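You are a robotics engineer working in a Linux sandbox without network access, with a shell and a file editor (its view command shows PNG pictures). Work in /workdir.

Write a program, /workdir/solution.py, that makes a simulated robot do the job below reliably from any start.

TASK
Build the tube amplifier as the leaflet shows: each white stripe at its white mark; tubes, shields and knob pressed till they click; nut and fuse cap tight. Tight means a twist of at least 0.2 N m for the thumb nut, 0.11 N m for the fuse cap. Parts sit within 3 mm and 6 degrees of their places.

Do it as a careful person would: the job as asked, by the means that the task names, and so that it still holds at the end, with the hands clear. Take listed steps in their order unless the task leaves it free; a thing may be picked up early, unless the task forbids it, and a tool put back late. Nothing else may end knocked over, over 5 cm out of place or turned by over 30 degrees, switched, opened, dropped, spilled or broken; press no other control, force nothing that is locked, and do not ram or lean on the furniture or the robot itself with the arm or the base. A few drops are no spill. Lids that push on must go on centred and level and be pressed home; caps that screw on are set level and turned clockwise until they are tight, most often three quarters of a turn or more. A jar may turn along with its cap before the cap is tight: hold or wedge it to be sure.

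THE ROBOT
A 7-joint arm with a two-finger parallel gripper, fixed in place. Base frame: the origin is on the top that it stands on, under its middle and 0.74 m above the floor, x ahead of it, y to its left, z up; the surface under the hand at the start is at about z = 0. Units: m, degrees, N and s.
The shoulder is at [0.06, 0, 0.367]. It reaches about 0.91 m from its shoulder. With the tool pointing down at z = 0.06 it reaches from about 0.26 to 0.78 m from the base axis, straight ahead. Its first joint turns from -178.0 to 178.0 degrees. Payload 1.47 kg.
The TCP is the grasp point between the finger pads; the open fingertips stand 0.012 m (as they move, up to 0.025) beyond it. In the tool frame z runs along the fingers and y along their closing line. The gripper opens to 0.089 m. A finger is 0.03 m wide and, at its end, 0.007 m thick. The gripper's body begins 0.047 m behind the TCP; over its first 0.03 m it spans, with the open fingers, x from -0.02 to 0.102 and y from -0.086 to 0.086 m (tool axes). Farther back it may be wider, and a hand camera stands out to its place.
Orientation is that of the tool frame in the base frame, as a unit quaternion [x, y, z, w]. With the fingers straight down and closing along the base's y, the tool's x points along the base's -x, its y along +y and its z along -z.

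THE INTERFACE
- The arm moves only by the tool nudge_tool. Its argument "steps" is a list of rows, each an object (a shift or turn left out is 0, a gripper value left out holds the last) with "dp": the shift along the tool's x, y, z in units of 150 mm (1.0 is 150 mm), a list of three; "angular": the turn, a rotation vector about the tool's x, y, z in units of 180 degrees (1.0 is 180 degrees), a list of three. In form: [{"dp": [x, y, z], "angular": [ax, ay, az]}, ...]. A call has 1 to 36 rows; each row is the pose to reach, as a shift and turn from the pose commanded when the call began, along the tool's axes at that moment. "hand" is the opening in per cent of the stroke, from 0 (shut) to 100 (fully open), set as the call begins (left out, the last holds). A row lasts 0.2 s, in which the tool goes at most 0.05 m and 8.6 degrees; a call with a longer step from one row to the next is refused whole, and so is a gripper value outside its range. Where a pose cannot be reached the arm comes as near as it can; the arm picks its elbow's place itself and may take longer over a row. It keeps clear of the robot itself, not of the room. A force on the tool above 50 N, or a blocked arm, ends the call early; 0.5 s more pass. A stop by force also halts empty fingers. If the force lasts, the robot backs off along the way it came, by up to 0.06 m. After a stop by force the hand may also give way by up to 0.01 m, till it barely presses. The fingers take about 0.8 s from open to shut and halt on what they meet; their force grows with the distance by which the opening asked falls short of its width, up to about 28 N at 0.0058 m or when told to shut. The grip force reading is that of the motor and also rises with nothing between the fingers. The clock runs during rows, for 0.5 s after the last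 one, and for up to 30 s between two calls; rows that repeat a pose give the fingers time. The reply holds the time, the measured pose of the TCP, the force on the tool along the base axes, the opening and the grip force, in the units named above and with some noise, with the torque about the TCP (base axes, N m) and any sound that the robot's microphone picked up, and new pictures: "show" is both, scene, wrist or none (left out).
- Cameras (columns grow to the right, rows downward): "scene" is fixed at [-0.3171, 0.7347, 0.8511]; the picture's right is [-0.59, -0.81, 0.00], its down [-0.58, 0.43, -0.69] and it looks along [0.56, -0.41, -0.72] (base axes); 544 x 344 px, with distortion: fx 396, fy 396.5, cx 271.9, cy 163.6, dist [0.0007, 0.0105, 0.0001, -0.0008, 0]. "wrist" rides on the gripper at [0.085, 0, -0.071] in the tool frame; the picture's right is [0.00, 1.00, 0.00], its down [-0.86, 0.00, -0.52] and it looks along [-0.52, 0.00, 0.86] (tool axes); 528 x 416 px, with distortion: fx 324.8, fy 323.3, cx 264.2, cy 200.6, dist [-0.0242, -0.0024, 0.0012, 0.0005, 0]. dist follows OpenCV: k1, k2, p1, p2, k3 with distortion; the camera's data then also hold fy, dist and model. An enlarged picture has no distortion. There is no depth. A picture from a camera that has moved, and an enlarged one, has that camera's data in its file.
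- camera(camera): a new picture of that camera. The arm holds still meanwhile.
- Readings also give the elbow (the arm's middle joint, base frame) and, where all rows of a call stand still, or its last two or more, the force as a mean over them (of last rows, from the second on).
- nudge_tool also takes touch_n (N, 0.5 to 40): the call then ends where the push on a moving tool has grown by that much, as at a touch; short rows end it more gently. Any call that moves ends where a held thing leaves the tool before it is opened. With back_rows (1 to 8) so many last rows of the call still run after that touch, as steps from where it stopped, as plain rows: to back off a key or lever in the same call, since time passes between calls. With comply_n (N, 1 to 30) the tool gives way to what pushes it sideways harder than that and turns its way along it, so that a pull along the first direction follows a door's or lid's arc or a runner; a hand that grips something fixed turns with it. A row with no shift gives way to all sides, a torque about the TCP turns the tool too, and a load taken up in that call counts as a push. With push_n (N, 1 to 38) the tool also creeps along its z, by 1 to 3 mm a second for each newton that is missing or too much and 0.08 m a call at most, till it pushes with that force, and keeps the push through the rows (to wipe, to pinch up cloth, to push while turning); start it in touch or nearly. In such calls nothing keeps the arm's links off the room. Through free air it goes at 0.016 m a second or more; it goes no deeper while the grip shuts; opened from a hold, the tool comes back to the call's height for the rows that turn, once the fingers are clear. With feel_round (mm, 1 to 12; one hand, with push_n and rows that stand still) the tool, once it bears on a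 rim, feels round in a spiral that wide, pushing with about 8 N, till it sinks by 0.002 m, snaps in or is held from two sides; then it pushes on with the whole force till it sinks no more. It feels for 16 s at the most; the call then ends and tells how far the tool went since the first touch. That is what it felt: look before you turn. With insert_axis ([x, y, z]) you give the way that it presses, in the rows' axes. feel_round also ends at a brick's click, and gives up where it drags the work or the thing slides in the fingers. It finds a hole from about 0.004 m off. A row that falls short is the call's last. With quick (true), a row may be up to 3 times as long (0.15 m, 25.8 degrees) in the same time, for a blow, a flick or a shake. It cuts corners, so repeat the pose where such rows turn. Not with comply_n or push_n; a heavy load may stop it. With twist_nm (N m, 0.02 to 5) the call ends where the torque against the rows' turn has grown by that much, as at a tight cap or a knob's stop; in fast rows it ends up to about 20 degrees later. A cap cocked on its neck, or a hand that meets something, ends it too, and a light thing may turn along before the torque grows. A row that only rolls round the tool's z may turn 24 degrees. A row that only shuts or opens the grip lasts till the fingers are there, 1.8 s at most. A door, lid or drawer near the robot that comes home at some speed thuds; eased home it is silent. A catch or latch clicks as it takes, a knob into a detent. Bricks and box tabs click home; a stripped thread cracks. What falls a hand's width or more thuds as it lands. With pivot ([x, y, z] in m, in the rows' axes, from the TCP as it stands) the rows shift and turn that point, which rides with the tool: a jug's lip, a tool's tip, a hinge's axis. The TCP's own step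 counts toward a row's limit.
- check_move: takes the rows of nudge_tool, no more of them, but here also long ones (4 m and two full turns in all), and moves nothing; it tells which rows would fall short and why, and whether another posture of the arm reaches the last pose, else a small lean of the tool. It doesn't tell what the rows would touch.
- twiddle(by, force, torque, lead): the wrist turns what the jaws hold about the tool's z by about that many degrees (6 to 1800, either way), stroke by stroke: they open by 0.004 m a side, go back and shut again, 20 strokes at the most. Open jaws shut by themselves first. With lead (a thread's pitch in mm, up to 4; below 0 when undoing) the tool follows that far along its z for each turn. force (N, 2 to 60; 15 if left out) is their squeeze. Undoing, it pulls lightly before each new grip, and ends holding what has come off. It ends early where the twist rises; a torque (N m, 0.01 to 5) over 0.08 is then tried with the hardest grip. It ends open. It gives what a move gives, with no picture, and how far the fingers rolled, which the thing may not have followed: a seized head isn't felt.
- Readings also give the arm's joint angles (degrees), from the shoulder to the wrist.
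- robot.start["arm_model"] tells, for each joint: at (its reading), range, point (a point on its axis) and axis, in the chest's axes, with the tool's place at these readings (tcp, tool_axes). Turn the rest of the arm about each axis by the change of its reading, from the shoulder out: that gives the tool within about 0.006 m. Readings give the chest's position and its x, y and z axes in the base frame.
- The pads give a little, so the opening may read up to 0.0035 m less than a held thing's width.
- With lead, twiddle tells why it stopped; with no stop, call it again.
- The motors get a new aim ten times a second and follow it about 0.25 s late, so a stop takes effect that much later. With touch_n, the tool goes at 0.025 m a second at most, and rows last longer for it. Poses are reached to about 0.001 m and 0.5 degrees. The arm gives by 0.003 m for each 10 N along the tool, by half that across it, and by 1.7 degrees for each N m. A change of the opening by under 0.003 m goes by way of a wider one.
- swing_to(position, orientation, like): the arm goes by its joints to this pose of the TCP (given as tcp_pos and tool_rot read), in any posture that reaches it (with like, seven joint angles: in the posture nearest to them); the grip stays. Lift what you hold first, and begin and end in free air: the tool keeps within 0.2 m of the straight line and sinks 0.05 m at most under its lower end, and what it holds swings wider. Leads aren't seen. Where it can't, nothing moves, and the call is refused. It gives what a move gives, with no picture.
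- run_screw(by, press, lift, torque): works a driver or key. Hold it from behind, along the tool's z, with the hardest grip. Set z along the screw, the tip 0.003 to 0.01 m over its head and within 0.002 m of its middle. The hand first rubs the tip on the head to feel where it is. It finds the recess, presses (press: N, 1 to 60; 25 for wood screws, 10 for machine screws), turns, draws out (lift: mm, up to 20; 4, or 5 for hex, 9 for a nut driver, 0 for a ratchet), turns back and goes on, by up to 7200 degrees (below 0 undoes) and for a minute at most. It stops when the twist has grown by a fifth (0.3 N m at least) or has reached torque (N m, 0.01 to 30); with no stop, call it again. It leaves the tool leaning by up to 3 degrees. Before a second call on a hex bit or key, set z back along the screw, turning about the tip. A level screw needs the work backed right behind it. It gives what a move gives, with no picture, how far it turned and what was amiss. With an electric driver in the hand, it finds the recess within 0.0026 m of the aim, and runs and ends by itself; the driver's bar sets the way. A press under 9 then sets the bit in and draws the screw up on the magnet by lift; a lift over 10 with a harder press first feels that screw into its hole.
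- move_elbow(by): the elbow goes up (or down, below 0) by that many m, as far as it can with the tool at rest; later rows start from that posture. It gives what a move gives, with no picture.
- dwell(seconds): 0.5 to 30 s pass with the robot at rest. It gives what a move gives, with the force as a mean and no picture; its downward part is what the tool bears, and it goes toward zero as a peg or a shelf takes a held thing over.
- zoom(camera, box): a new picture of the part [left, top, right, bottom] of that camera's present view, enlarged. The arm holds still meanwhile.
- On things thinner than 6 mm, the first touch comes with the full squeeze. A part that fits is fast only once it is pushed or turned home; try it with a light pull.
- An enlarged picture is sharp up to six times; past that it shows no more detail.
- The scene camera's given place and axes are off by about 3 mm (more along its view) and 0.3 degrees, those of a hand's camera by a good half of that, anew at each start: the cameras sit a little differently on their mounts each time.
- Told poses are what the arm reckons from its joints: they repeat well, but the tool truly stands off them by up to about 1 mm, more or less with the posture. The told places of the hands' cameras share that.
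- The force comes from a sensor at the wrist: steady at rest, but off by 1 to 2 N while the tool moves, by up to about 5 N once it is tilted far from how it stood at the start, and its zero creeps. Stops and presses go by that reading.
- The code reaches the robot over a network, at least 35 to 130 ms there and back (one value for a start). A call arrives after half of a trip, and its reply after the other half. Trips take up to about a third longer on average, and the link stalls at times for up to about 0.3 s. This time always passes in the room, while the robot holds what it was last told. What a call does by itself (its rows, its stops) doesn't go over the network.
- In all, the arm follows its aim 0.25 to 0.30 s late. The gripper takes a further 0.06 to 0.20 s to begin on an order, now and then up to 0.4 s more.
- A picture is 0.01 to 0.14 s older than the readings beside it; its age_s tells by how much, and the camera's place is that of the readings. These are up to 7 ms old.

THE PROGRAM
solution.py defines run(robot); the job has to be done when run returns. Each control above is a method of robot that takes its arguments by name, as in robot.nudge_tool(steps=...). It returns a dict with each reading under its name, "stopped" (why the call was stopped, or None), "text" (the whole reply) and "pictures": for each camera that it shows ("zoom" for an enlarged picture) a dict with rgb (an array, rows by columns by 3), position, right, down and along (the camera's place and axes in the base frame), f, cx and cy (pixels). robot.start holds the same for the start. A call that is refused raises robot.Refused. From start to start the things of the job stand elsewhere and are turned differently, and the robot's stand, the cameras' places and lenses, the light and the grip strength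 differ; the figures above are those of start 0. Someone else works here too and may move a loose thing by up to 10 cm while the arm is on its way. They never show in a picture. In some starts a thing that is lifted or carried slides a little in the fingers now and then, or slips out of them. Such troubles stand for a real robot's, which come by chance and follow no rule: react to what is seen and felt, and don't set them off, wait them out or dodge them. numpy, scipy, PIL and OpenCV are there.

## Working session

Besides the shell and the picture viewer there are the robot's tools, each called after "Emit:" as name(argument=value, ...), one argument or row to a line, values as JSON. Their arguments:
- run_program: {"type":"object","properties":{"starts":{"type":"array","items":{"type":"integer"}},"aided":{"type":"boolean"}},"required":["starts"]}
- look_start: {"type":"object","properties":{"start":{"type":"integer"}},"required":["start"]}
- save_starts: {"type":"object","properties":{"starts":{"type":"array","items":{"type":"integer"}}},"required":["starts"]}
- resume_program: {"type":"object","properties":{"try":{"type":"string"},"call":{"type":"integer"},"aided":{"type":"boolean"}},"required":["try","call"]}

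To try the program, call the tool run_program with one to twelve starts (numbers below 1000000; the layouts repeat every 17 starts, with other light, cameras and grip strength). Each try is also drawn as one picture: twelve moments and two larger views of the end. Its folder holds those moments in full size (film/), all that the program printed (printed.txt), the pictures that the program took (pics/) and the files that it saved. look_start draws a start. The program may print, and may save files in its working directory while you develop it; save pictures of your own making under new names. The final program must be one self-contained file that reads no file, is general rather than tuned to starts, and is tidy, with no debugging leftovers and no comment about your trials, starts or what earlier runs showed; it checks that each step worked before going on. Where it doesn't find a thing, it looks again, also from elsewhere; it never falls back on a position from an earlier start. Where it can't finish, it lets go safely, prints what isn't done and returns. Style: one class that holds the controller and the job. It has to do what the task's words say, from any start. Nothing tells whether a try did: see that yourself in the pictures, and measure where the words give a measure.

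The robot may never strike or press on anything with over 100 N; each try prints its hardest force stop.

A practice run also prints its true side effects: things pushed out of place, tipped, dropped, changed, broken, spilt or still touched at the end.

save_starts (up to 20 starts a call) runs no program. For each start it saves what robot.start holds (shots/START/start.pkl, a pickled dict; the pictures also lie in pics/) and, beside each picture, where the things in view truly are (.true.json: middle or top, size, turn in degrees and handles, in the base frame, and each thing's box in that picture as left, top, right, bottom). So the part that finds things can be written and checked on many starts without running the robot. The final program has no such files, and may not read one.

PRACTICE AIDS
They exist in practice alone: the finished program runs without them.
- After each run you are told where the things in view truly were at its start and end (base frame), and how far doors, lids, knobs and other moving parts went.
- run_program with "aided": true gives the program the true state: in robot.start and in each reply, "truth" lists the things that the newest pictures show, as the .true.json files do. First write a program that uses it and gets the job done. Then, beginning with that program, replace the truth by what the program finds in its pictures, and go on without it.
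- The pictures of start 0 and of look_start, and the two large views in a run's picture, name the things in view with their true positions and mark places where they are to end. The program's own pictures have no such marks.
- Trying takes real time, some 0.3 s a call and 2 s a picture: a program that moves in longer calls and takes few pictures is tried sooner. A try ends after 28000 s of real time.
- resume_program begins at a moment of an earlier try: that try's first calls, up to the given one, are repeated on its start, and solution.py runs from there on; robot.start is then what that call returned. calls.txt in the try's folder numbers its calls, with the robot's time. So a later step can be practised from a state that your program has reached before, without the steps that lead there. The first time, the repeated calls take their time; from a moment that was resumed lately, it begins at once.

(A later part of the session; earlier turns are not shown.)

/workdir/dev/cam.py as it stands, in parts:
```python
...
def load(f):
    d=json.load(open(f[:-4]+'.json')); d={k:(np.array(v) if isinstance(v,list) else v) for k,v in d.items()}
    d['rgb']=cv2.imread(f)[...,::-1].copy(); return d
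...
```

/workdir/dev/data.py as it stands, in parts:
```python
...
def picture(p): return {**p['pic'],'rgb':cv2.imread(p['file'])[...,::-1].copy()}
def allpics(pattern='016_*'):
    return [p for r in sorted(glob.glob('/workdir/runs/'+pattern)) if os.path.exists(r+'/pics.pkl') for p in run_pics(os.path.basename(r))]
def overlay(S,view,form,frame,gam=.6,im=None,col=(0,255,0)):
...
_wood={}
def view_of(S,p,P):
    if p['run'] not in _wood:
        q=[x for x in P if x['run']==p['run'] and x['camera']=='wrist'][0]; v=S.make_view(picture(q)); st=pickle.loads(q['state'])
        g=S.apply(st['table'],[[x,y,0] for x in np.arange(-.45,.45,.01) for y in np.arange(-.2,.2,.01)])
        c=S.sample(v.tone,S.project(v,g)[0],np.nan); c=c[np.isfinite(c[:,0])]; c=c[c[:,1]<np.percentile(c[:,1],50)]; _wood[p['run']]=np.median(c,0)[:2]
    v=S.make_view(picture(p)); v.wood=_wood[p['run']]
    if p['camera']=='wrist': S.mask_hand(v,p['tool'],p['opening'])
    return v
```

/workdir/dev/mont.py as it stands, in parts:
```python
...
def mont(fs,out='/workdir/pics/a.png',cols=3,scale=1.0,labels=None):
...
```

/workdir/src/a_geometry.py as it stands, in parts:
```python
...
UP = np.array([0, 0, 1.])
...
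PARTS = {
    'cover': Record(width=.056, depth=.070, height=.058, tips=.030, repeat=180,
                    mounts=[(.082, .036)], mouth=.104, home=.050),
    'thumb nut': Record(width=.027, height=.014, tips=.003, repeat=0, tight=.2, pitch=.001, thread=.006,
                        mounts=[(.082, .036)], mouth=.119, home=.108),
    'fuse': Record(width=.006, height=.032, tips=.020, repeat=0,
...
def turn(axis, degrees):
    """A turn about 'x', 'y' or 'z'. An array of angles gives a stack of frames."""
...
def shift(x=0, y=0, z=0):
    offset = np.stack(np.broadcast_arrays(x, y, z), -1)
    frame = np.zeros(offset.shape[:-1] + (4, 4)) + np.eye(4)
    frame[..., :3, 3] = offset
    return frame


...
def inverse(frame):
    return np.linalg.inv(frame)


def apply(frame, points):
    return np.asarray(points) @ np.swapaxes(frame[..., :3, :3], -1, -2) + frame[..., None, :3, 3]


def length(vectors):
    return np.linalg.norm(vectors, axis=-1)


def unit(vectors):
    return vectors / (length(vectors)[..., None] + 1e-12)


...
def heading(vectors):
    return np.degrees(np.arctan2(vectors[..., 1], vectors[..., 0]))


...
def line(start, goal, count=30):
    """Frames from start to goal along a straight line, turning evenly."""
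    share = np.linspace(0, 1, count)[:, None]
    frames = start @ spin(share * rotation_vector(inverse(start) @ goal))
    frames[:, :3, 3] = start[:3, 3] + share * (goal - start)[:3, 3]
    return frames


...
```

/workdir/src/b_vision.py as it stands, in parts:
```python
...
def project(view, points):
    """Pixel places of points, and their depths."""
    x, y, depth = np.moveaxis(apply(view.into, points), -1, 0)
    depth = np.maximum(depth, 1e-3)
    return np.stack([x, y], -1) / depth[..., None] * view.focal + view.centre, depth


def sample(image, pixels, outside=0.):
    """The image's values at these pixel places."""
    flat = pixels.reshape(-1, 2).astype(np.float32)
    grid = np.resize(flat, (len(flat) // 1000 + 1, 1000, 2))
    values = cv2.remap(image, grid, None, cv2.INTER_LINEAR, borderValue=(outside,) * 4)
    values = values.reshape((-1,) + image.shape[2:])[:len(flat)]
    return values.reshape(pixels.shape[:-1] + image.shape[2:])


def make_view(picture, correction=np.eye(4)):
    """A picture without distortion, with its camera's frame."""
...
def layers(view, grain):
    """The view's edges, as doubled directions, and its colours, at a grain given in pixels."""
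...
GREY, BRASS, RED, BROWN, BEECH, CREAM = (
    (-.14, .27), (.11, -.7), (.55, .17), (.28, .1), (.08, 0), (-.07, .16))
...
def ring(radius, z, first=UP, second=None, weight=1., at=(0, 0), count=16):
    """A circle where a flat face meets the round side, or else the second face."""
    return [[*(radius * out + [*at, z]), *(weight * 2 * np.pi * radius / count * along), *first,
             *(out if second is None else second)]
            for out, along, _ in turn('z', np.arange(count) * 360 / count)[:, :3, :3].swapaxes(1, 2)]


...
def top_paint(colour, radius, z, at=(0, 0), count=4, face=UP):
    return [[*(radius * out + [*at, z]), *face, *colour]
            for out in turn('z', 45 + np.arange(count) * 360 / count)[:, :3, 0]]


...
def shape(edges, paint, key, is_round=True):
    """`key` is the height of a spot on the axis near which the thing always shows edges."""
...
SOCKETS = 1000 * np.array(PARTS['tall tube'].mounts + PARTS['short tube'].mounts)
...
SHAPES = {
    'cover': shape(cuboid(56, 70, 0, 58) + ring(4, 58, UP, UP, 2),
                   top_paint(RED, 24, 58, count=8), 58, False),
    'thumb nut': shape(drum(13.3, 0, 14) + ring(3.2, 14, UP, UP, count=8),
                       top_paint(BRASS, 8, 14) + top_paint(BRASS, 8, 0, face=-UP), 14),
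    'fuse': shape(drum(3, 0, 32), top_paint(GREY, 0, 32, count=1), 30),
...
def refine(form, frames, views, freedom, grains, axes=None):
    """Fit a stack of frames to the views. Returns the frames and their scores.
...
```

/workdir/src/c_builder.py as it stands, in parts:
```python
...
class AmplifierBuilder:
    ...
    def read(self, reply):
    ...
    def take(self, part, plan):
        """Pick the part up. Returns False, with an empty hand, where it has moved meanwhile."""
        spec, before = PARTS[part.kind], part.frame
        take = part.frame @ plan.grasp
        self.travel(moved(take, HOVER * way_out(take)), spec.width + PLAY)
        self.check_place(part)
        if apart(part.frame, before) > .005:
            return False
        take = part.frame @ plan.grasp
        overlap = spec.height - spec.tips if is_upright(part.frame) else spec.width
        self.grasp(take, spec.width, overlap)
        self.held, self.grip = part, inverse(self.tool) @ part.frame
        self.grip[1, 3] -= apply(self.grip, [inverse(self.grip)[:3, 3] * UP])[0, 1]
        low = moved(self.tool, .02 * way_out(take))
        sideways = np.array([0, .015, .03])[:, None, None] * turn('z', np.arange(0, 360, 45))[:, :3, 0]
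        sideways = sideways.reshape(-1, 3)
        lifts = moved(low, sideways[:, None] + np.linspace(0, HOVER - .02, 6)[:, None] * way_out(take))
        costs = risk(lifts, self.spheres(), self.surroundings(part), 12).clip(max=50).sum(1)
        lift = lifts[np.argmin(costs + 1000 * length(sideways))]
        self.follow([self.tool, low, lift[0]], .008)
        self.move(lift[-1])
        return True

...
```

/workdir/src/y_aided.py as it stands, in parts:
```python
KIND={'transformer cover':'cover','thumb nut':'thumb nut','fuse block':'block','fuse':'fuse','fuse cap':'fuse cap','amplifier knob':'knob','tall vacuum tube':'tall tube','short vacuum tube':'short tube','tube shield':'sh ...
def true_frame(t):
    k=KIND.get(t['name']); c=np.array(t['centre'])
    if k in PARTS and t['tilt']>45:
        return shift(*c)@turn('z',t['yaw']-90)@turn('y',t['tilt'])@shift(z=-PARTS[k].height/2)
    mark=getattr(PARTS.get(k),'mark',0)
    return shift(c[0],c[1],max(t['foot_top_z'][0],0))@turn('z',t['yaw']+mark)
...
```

View /workdir/pics/a.png

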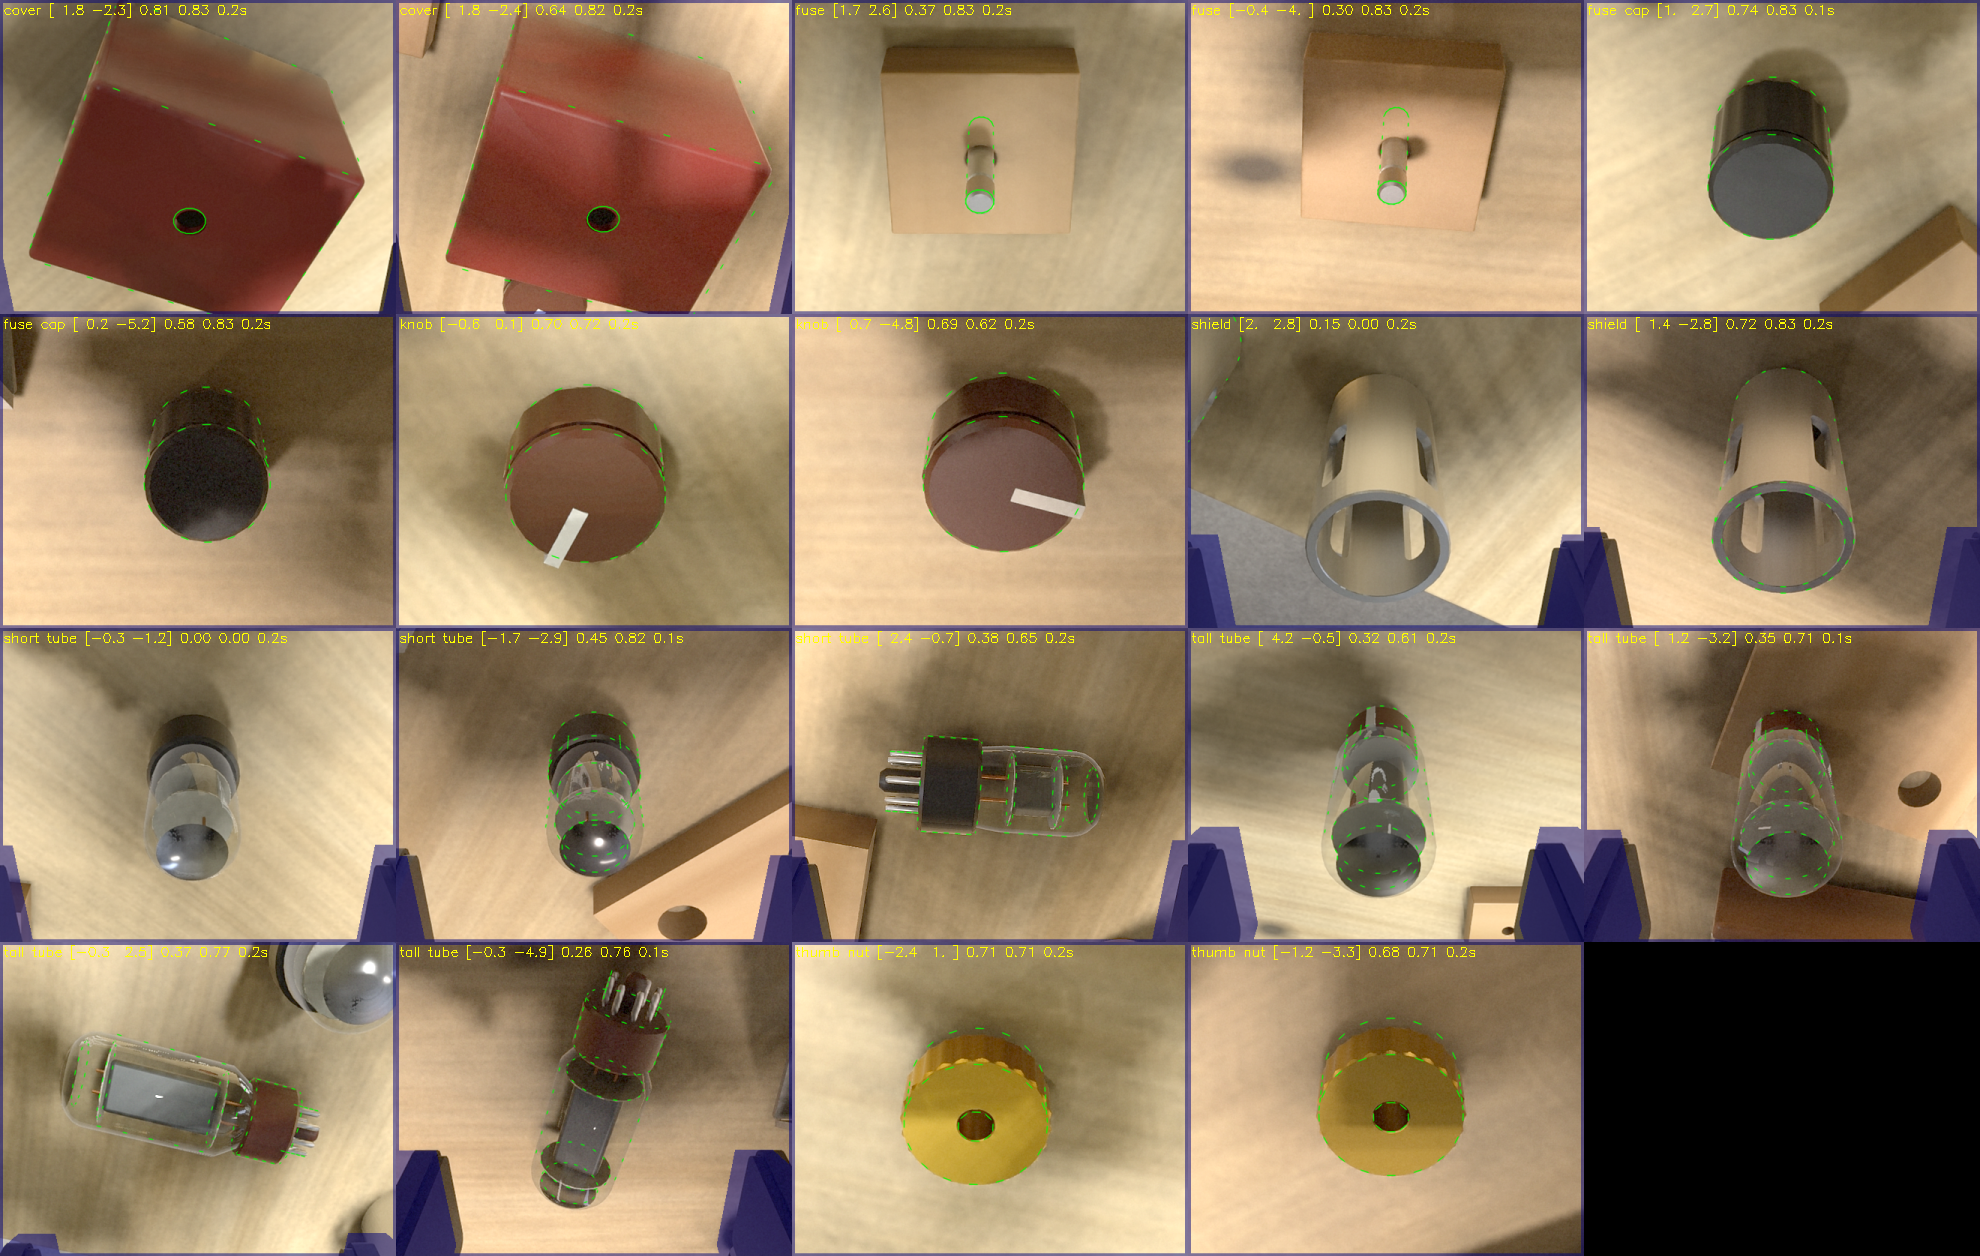

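```bash
cd /workdir; cat > dev/v4.py <<'E'
import sys; sys.path[:0]=['/workdir','/workdir/dev']
from data import *; import mont; from solution import *; import solution as S, time
np.set_printoptions(precision=2,suppress=True,linewidth=200)
P=allpics(); out=[]; cal={}
for run in sorted({p['run'] for p in P}):
    Q=[p for p in P if p['run']==run and 'calibrate' in p['who']]
    t=[t for t in Q[1]['truth'] if 'chassis' in t['name']][0]; C=shift(*t['centre'][:2])@turn('z',t['yaw'])
    A=[];b=[];yaw=[]
    for i in range(0,len(Q),2):
        vs=[view_of(S,p,P) for p in Q[i:i+2]]
        G,sc=refine(SHAPES['chassis'],C[None],vs,[.004,.004,.002,0,0,1],(.003,.0015,.0007,.0004,.0004))
        d=inverse(C)@G[0]; print(run,d[:3,3]*1000,heading(d[:3,0]).round(2),sc[:,0])
        if i==0: out+=[overlay(S,v,SHAPES['chassis'],G[0]) for v in vs]
        A.append(np.c_[np.eye(3)[:,:2],-vs[0].frame[:3,:3]]); b.append(G[0][:3,3]); yaw.append(heading(d[:3,0]))
    A=np.vstack(A);b=np.hstack(b); x=np.linalg.lstsq(A,b,rcond=None)[0]
    print('   cam',x[2:]*1000,'chassis err',(inverse(C)@shift(*x[:2]))[:2,3]*1000,'res',(A@x-b)*1000)
    cal[run]=(shift(*x[2:]),shift(*x[:2])@turn('z',t['yaw']+np.mean(yaw)))
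pickle.dump(cal,open('dev/cal.pkl','wb'))
mont.mont(out[:6],cols=3)
E
python3 dev/v4.py
```

```text
016_start32 [3.19 2.87 0.72] -0.18 [0.91 0.91]
016_start32 [-1.02  1.88  1.02] -0.31 [0.83 0.9 ]
016_start32 [ 0.96 -1.18  1.19] -0.26 [0.84 0.9 ]
   cam [ 2.43 -0.61  0.78] chassis err [1.16 1.02] res [-0.14 -0.07 -0.23  0.03  0.13 -0.    0.11 -0.06  0.23]
016_start37 [ 0.87  1.07 -1.64] 0.57 [0.89 0.91]
016_start37 [ 1.27  2.31 -1.5 ] 0.61 [0.79 0.89]
016_start37 [-0.07  2.29 -1.85] 0.41 [0.87 0.91]
   cam [-0.82  0.87 -1.46] chassis err [0.38 2.1 ] res [-0.    0.01  0.14  0.01  0.02 -0.17 -0.01 -0.04  0.02]
016_start38 [-1.75  1.   -0.21] -0.02 [0.9 0.9]
016_start38 [-0.27 -1.9   0.36] 0.03 [0.82 0.89]
016_start38 [2.37 0.42 0.48] -0.16 [0.89 0.91]
   cam [ 1.58 -1.36 -0.62] chassis err [0.2  0.15] res [ 0.06 -0.   -0.03 -0.03 -0.05  0.09 -0.03  0.06 -0.06]
016_start39 [-0.16  1.72  3.36] 0.34 [0.89 0.91]
016_start39 [0.65 0.99 3.12] 0.36 [0.83 0.9 ]
016_start39 [0.86 1.92 2.97] 0.31 [0.88 0.91]
   cam [ 0.07 -2.14  2.39] chassis err [0.42 1.64] res [-0.06  0.06 -0.21  0.1   0.02  0.03 -0.04 -0.07  0.18]
016_start43 [-2.02 -2.56  1.  ] 0.21 [0.89 0.87]
016_start43 [-0.78 -0.8   0.92] 0.36 [0.82 0.89]
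016_start43 [-2.82 -0.37  0.61] 0.22 [0.85 0.91]
   cam [-1.27 -0.34  0.79] chassis err [-1.93 -1.4 ] res [ 0.04 -0.08  0.09 -0.09  0.04 -0.07  0.05  0.04 -0.02]
016_start47 [-2.67  1.09 -0.24] 0.58 [0.85 0.89]
016_start47 [ 1.42  2.07 -0.26] 0.88 [0.78 0.89]
016_start47 [-0.71  4.85 -0.4 ] 0.43 [0.85 0.91]
   cam [-1.37 -1.41 -1.23] chassis err [-0.89  2.71] res [-0.06 -0.09  0.01  0.01  0.12  0.3   0.06 -0.02 -0.31]
```

View /workdir/pics/a.png

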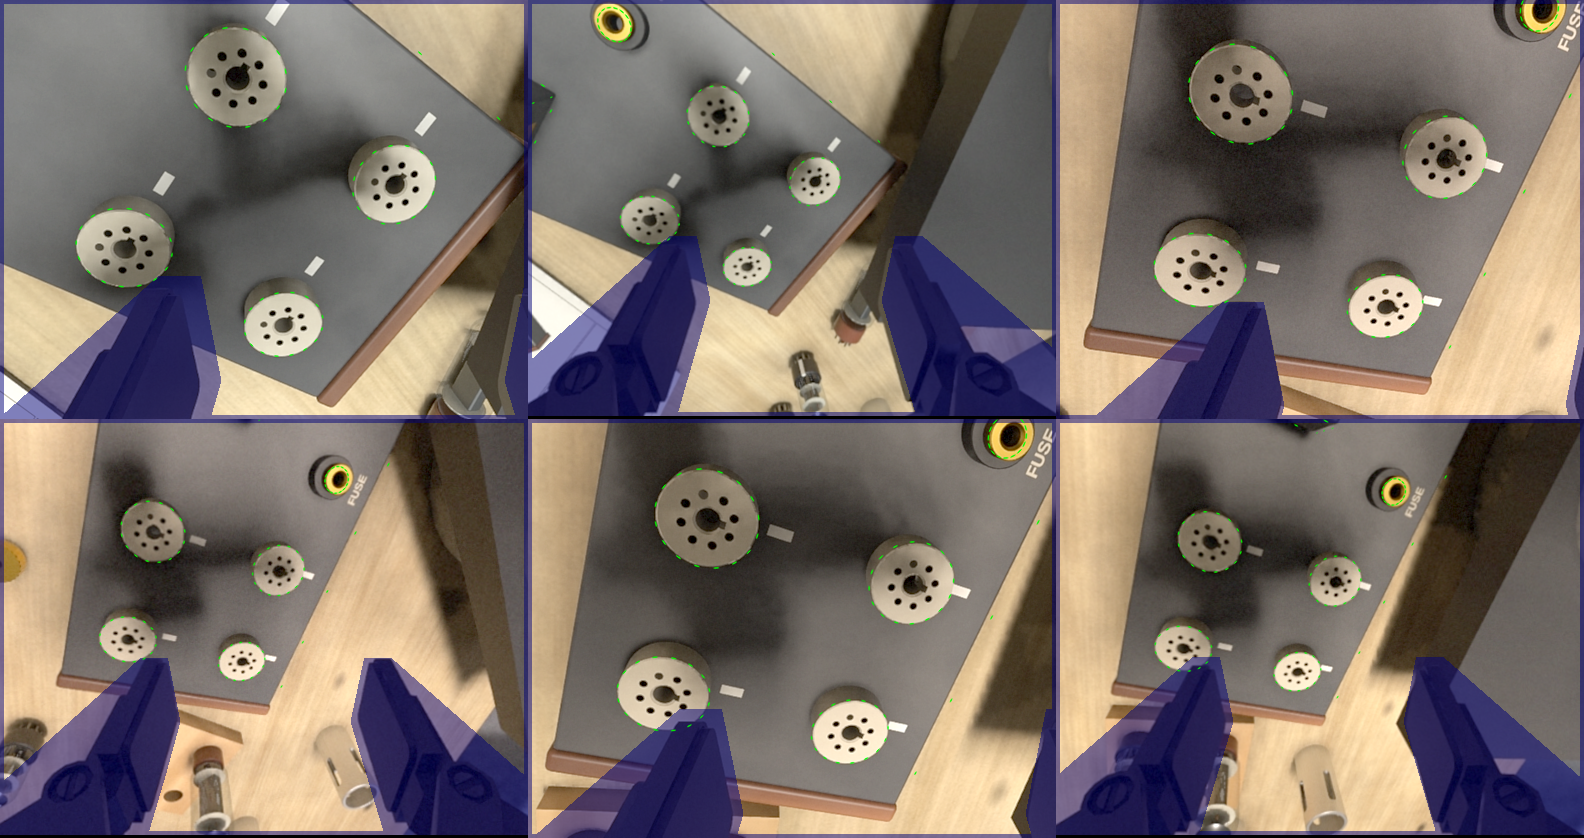

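```bash
cd /workdir; python3 - <<'E'
s=open('dev/data.py').read()
s=s.replace("    v=S.make_view(picture(p)); v.wood","    cal=pickle.load(open('/workdir/dev/cal.pkl','rb')).get(p['run']) if calibrated and p['camera']=='wrist' else None\n    v=S.make_view(picture(p),cal[0] if cal else np.eye(4)); v.wood").replace("def view_of(S,p,P):","def view_of(S,p,P,calibrated=True):")
s+='''
def subject_truth(S,p,v,k=None):
    k=k or p['subject']; c=[t for t in p['truth'] if S.KIND.get(t['name'])==k]
    if not c: return None
    if p['held']: return min(c,key=lambda t:S.length(t['centre']-p['tool'][:3,3]))
    return min(c,key=lambda t:S.length(S.project(v,[t['centre']])[0][0]-v.size/2))
'''
open('dev/data.py','w').write(s)
E
sed -i 's/view_of(S,p,P)/view_of(S,p,P,False)/' dev/v4.py
cat > dev/v5.py <<'E'
import sys; sys.path[:0]=['/workdir','/workdir/dev']
from data import *; import mont; from solution import *; import solution as S, time, collections
np.set_printoptions(precision=2,suppress=True,linewidth=200)
P=allpics(); H=collections.defaultdict(list); err=collections.defaultdict(list); cnt=collections.Counter()
R=np.arange(1,22,.125)/1000; 
for p in P:
    if 'dist' in p['pic'] or p['held'] or not p['who'].endswith(('inspect','check_place')): continue
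    k=p['subject']
    if k=='cover' or cnt[k,p['run']]>=6: continue
    v=view_of(S,p,P); t=subject_truth(S,p,v)
    if t is None or 4<t['tilt']<85 or t['tilt']>95: continue
    F=true_frame(t); lying=t['tilt']>45
    G,sc=refine(SHAPES[k],F[None],[v],[.002,.002,0,0,0,3*lying],(.002,.001,.0005,.0003)); G=G[0]
    if sc[0,0]<.2: continue
    cnt[k,p['run']]+=1
    d=(G-F)[:3,3]*1000; to=unit((v.frame-F)[:3,3]*[1,1,0]); err[k,lying].append([d@to,d@np.cross(UP,to),sc[0,0]])
    Z=np.arange(-3,PARTS[k].height*1000+4,.125 if PARTS[k].height<.04 else .25)/1000
    G=G@turn('z',heading(apply(inverse(G),[v.frame[:3,3]])[0])); L=layers(v,.7)[0]; h=0
    for a in np.arange(0,360,10):
        o,tn=turn('z',a)[:3,:2].T; pts=R[None,:,None]*o+Z[:,None,None]*UP
        u=project(v,apply(G,pts))[0]; dd=unit(project(v,apply(G,pts+1e-4*tn))[0]-u); e=sample(L,u)
        h=h+(e[...,2]>.01)*(e[...,0]*(dd[...,1]**2-dd[...,0]**2)-2*e[...,1]*dd[...,0]*dd[...,1])/36
    H[k].append(h)
for k,e in err.items(): print(k,len(e),np.mean(e,0),np.std(e,0))
out=[];lab=[]
for k,h in H.items():
    h=np.mean(h,0); step=.125 if PARTS[k].height<.04 else .25
    im=cv2.applyColorMap(np.uint8(255*(h/h.max()).clip(0,1)),cv2.COLORMAP_INFERNO); im=cv2.resize(im,None,fx=1.5,fy=2 if step==.25 else 2.5,interpolation=cv2.INTER_LINEAR)
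    out.append(im); lab.append(k)
    m=(h==cv2.dilate(h,np.ones((9,7))))&(h>.3*h.max()); print(k,[(round(R[j]*1000,1),round(-3+i*step,1),round(h[i,j],2)) for i,j in zip(*np.nonzero(m))].__repr__().replace('np.float64','').replace('np.float32',''))
mont.mont(out,cols=7,labels=lab)
E
python3 dev/v5.py
```

```text
('thumb nut', False) 27 [ 0.43 -0.28  0.72] [1.18 1.32 0.04]
('fuse', False) 12 [ 1.27 -0.43  0.31] [1.39 1.18 0.02]
('fuse cap', False) 36 [ 1.75 -0.68  0.62] [1.12 1.38 0.09]
('knob', False) 26 [ 1.16 -0.52  0.67] [1.45 1.13 0.04]
('tall tube', True) 14 [-2.21 -0.91  0.34] [6.85 1.69 0.06]
('tall tube', False) 22 [-0.6  -0.27  0.36] [1.43 1.12 0.03]
('short tube', False) 34 [ 0.5  -0.24  0.37] [1.44 1.23 0.04]
('shield', False) 26 [ 0.37 -0.2   0.71] [0.82 1.4  0.05]
('shield', True) 2 [1.95 0.21 0.59] [0.28 2.04 0.01]
('short tube', True) 2 [-0.3  -0.41  0.39] [2.78 0.2  0.01]
thumb nut [((14.0), (4.6), (0.44)), ((2.1), (11.0), (0.63)), ((3.4), (13.6), (1.14)), ((13.6), (13.9), (0.96))]
fuse [((3.1), (13.6), (0.49)), ((3.9), (14.9), (0.63)), ((3.1), (15.5), (0.45)), ((3.6), (16.2), (0.39)), ((3.1), (26.5), (0.57)), ((3.1), (32.1), (1.12)), ((2.5), (32.9), (1.07))]
fuse cap [((12.6), (25.1), (1.02)), ((11.5), (26.4), (0.88))]
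knob [((15.8), (2.0), (0.37)), ((15.4), (18.0), (0.95)), ((14.2), (19.4), (0.9))]
tall tube [((15.5), (13.2), (0.24)), ((10.0), (29.2), (0.16)), ((15.4), (30.8), (0.28)), ((11.8), (31.0), (0.16)), ((13.4), (32.0), (0.16)), ((11.9), (32.5), (0.15)), ((18.0), (36.2), (0.3)), ((18.5), (39.8), (0.27)), ((5.2), (40.2), (0.17)), ((5.8), (41.2), (0.17)), ((15.2), (41.8), (0.38)), ((7.0), (43.2), (0.16)), ((10.4), (51.0), (0.15)), ((3.6), (84.8), (0.16)), ((15.2), (85.0), (0.39)), ((18.1), (91.2), (0.33)), ((12.9), (96.8), (0.49)), ((10.1), (101.5), (0.17))]
short tube [((15.5), (14.0), (0.3)), ((7.1), (26.8), (0.26)), ((15.5), (30.0), (0.47)), ((13.2), (31.0), (0.45)), ((14.4), (33.2), (0.4)), ((13.8), (34.0), (0.39)), ((14.1), (38.8), (0.26)), ((12.0), (41.2), (0.4)), ((14.2), (46.8), (0.25)), ((11.8), (57.0), (0.49)), ((13.8), (65.2), (0.47)), ((9.9), (70.2), (0.77))]
shield [((20.1), (0.0), (0.42)), ((19.0), (75.8), (0.6)), ((20.0), (77.5), (1.03)), ((17.0), (78.0), (1.13)), ((18.1), (80.0), (0.6))]
```

View /workdir/pics/a.png

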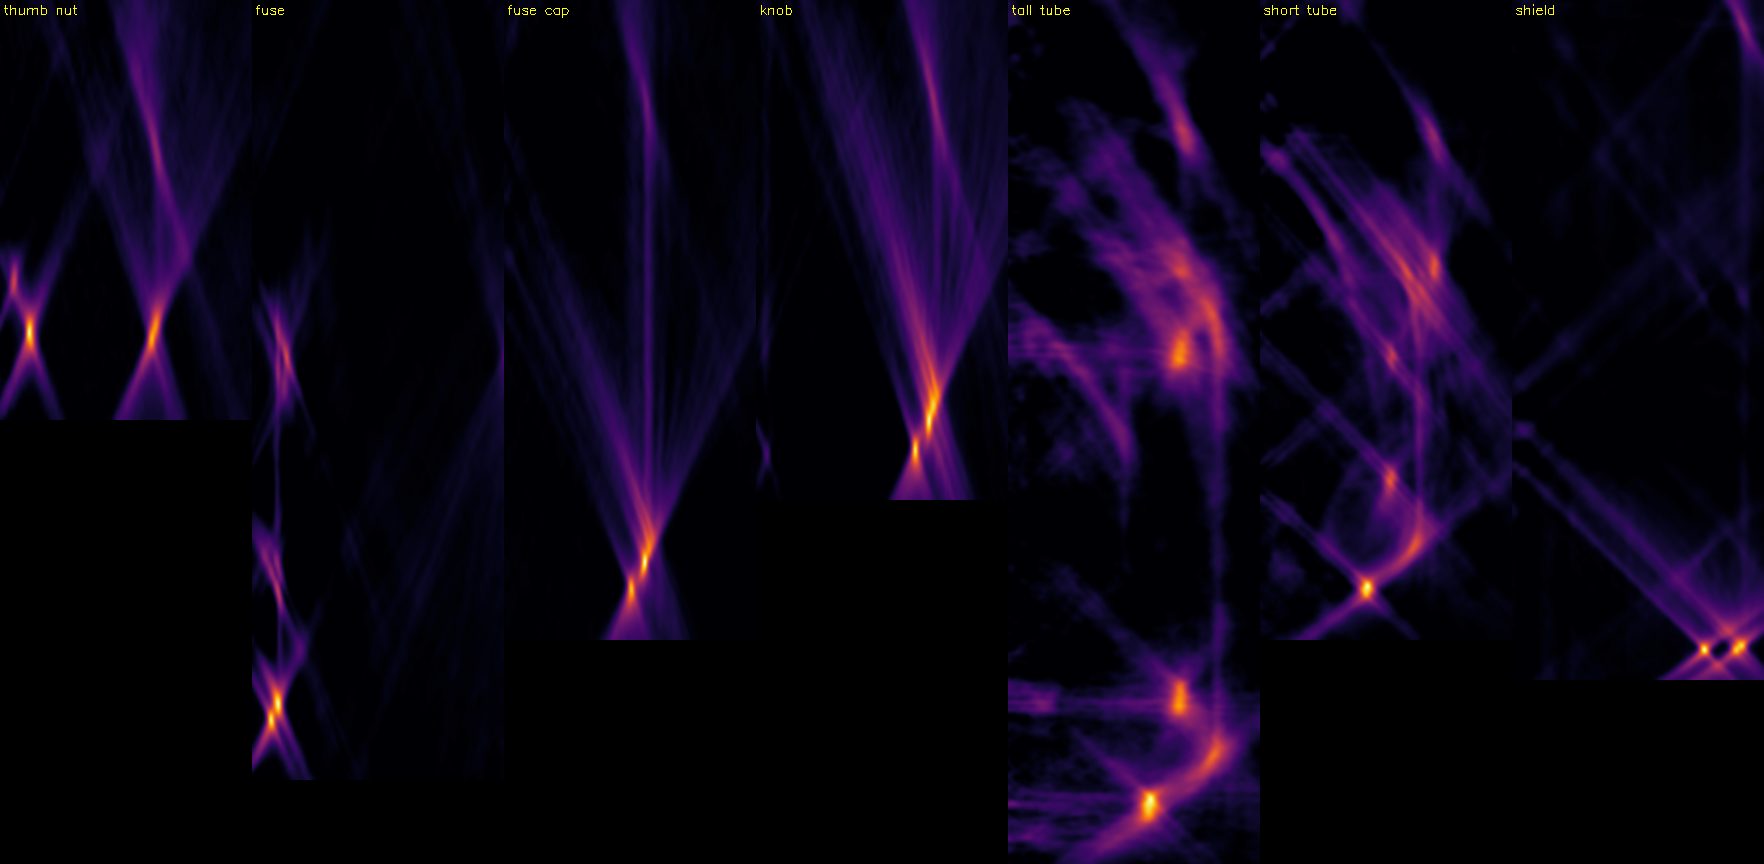

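```bash
cd /workdir; cat > dev/v6.py <<'E'
import sys; sys.path[:0]=['/workdir','/workdir/dev']
from data import *; import mont; from solution import *; import solution as S, time, collections
P=allpics(); cal=pickle.load(open('dev/cal.pkl','rb'))
V=[]
for p in P:
    if p['camera']=='wrist' and ('calibrate' in p['who'] or 'survey' in p['who']):
        V.append((view_of(S,p,P),cal[p['run']][1],p))
def ortho(z,x0,x1,y0,y1,res,sel):
    X,Y=np.meshgrid(np.arange(x0,x1,res),np.arange(y1,y0,-res)); g=np.dstack([X,Y,X*0+z])/1000; acc=0;n=1e-3
    for v,C,p in V:
        if not sel(p): continue
        u,d=project(v,apply(C,g)); w=(sample(v.limit,u)>.1)*(v.focal[0]/d/1000)**3
        acc=acc+w[...,None]*sample(v.rgb,u); n=n+w
    im=np.uint8(255*((acc/n[...,None])/230).clip(0,1)**.7)[...,::-1].copy()
    for x in range(int(x0/10)*10,x1,10): cv2.line(im,(int((x-x0)/res),0),(int((x-x0)/res),8),(0,255,0)); x%20 or cv2.putText(im,str(x),(int((x-x0)/res),26),0,.35,(0,255,0))
    for y in range(int(y0/10)*10,y1,10): cv2.line(im,(0,int((y1-y)/res)),(8,int((y1-y)/res)),(0,255,0)); y%20 or cv2.putText(im,str(y),(10,int((y1-y)/res)),0,.35,(0,255,0))
    return im
o=[ortho(z,-160,160,-95,95,1/3,lambda p:True) for z in (50,63,68,104)]
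mont.mont(o,cols=2,labels=['','','',''])
# individual rings
form=lambda r,z,at:shape(ring(r,z,UP,UP,1,at,24),top_paint(GREY,0,z,at),z,False)
for name,r,z,at in [('s',17,63,a) for a in SOCKETS]+[('fuse',7,68,(46.3,-45.8))]:
    res=[]
    for run in cal:
        vs=[v for v,C,p in V if p['run']==run and 'calib' in p['who']]; C=cal[run][1]
        best=max((refine(form(rr,z,at),C[None],vs,[.001,.001,.001,0,0,0],(.001,.0005,.0003))+(rr,) for rr in r+np.arange(-1,1.1,.5)),key=lambda t:t[1][0,0])
        res.append([*((inverse(C)@best[0][0])[:3,3]*1000+[*at,z]),best[2]])
    print(name,np.median(res,0).round(2),np.std(res,0).round(2))
E
python3 dev/v6.py
```

```text
s [-15.48  42.2   62.86  17.  ] [0.07 0.1  0.24 0.19]
s [-87.96  42.38  62.98  16.75] [0.08 0.12 0.23 0.25]
s [-15.55 -36.37  63.06  16.5 ] [0.06 0.06 0.21 0.24]
s [-88.08 -36.3   63.04  16.5 ] [0.08 0.07 0.11 0.  ]
fuse [ 46.83 -46.48  68.6    8.  ] [0.16 0.21 0.23 0.  ]
```

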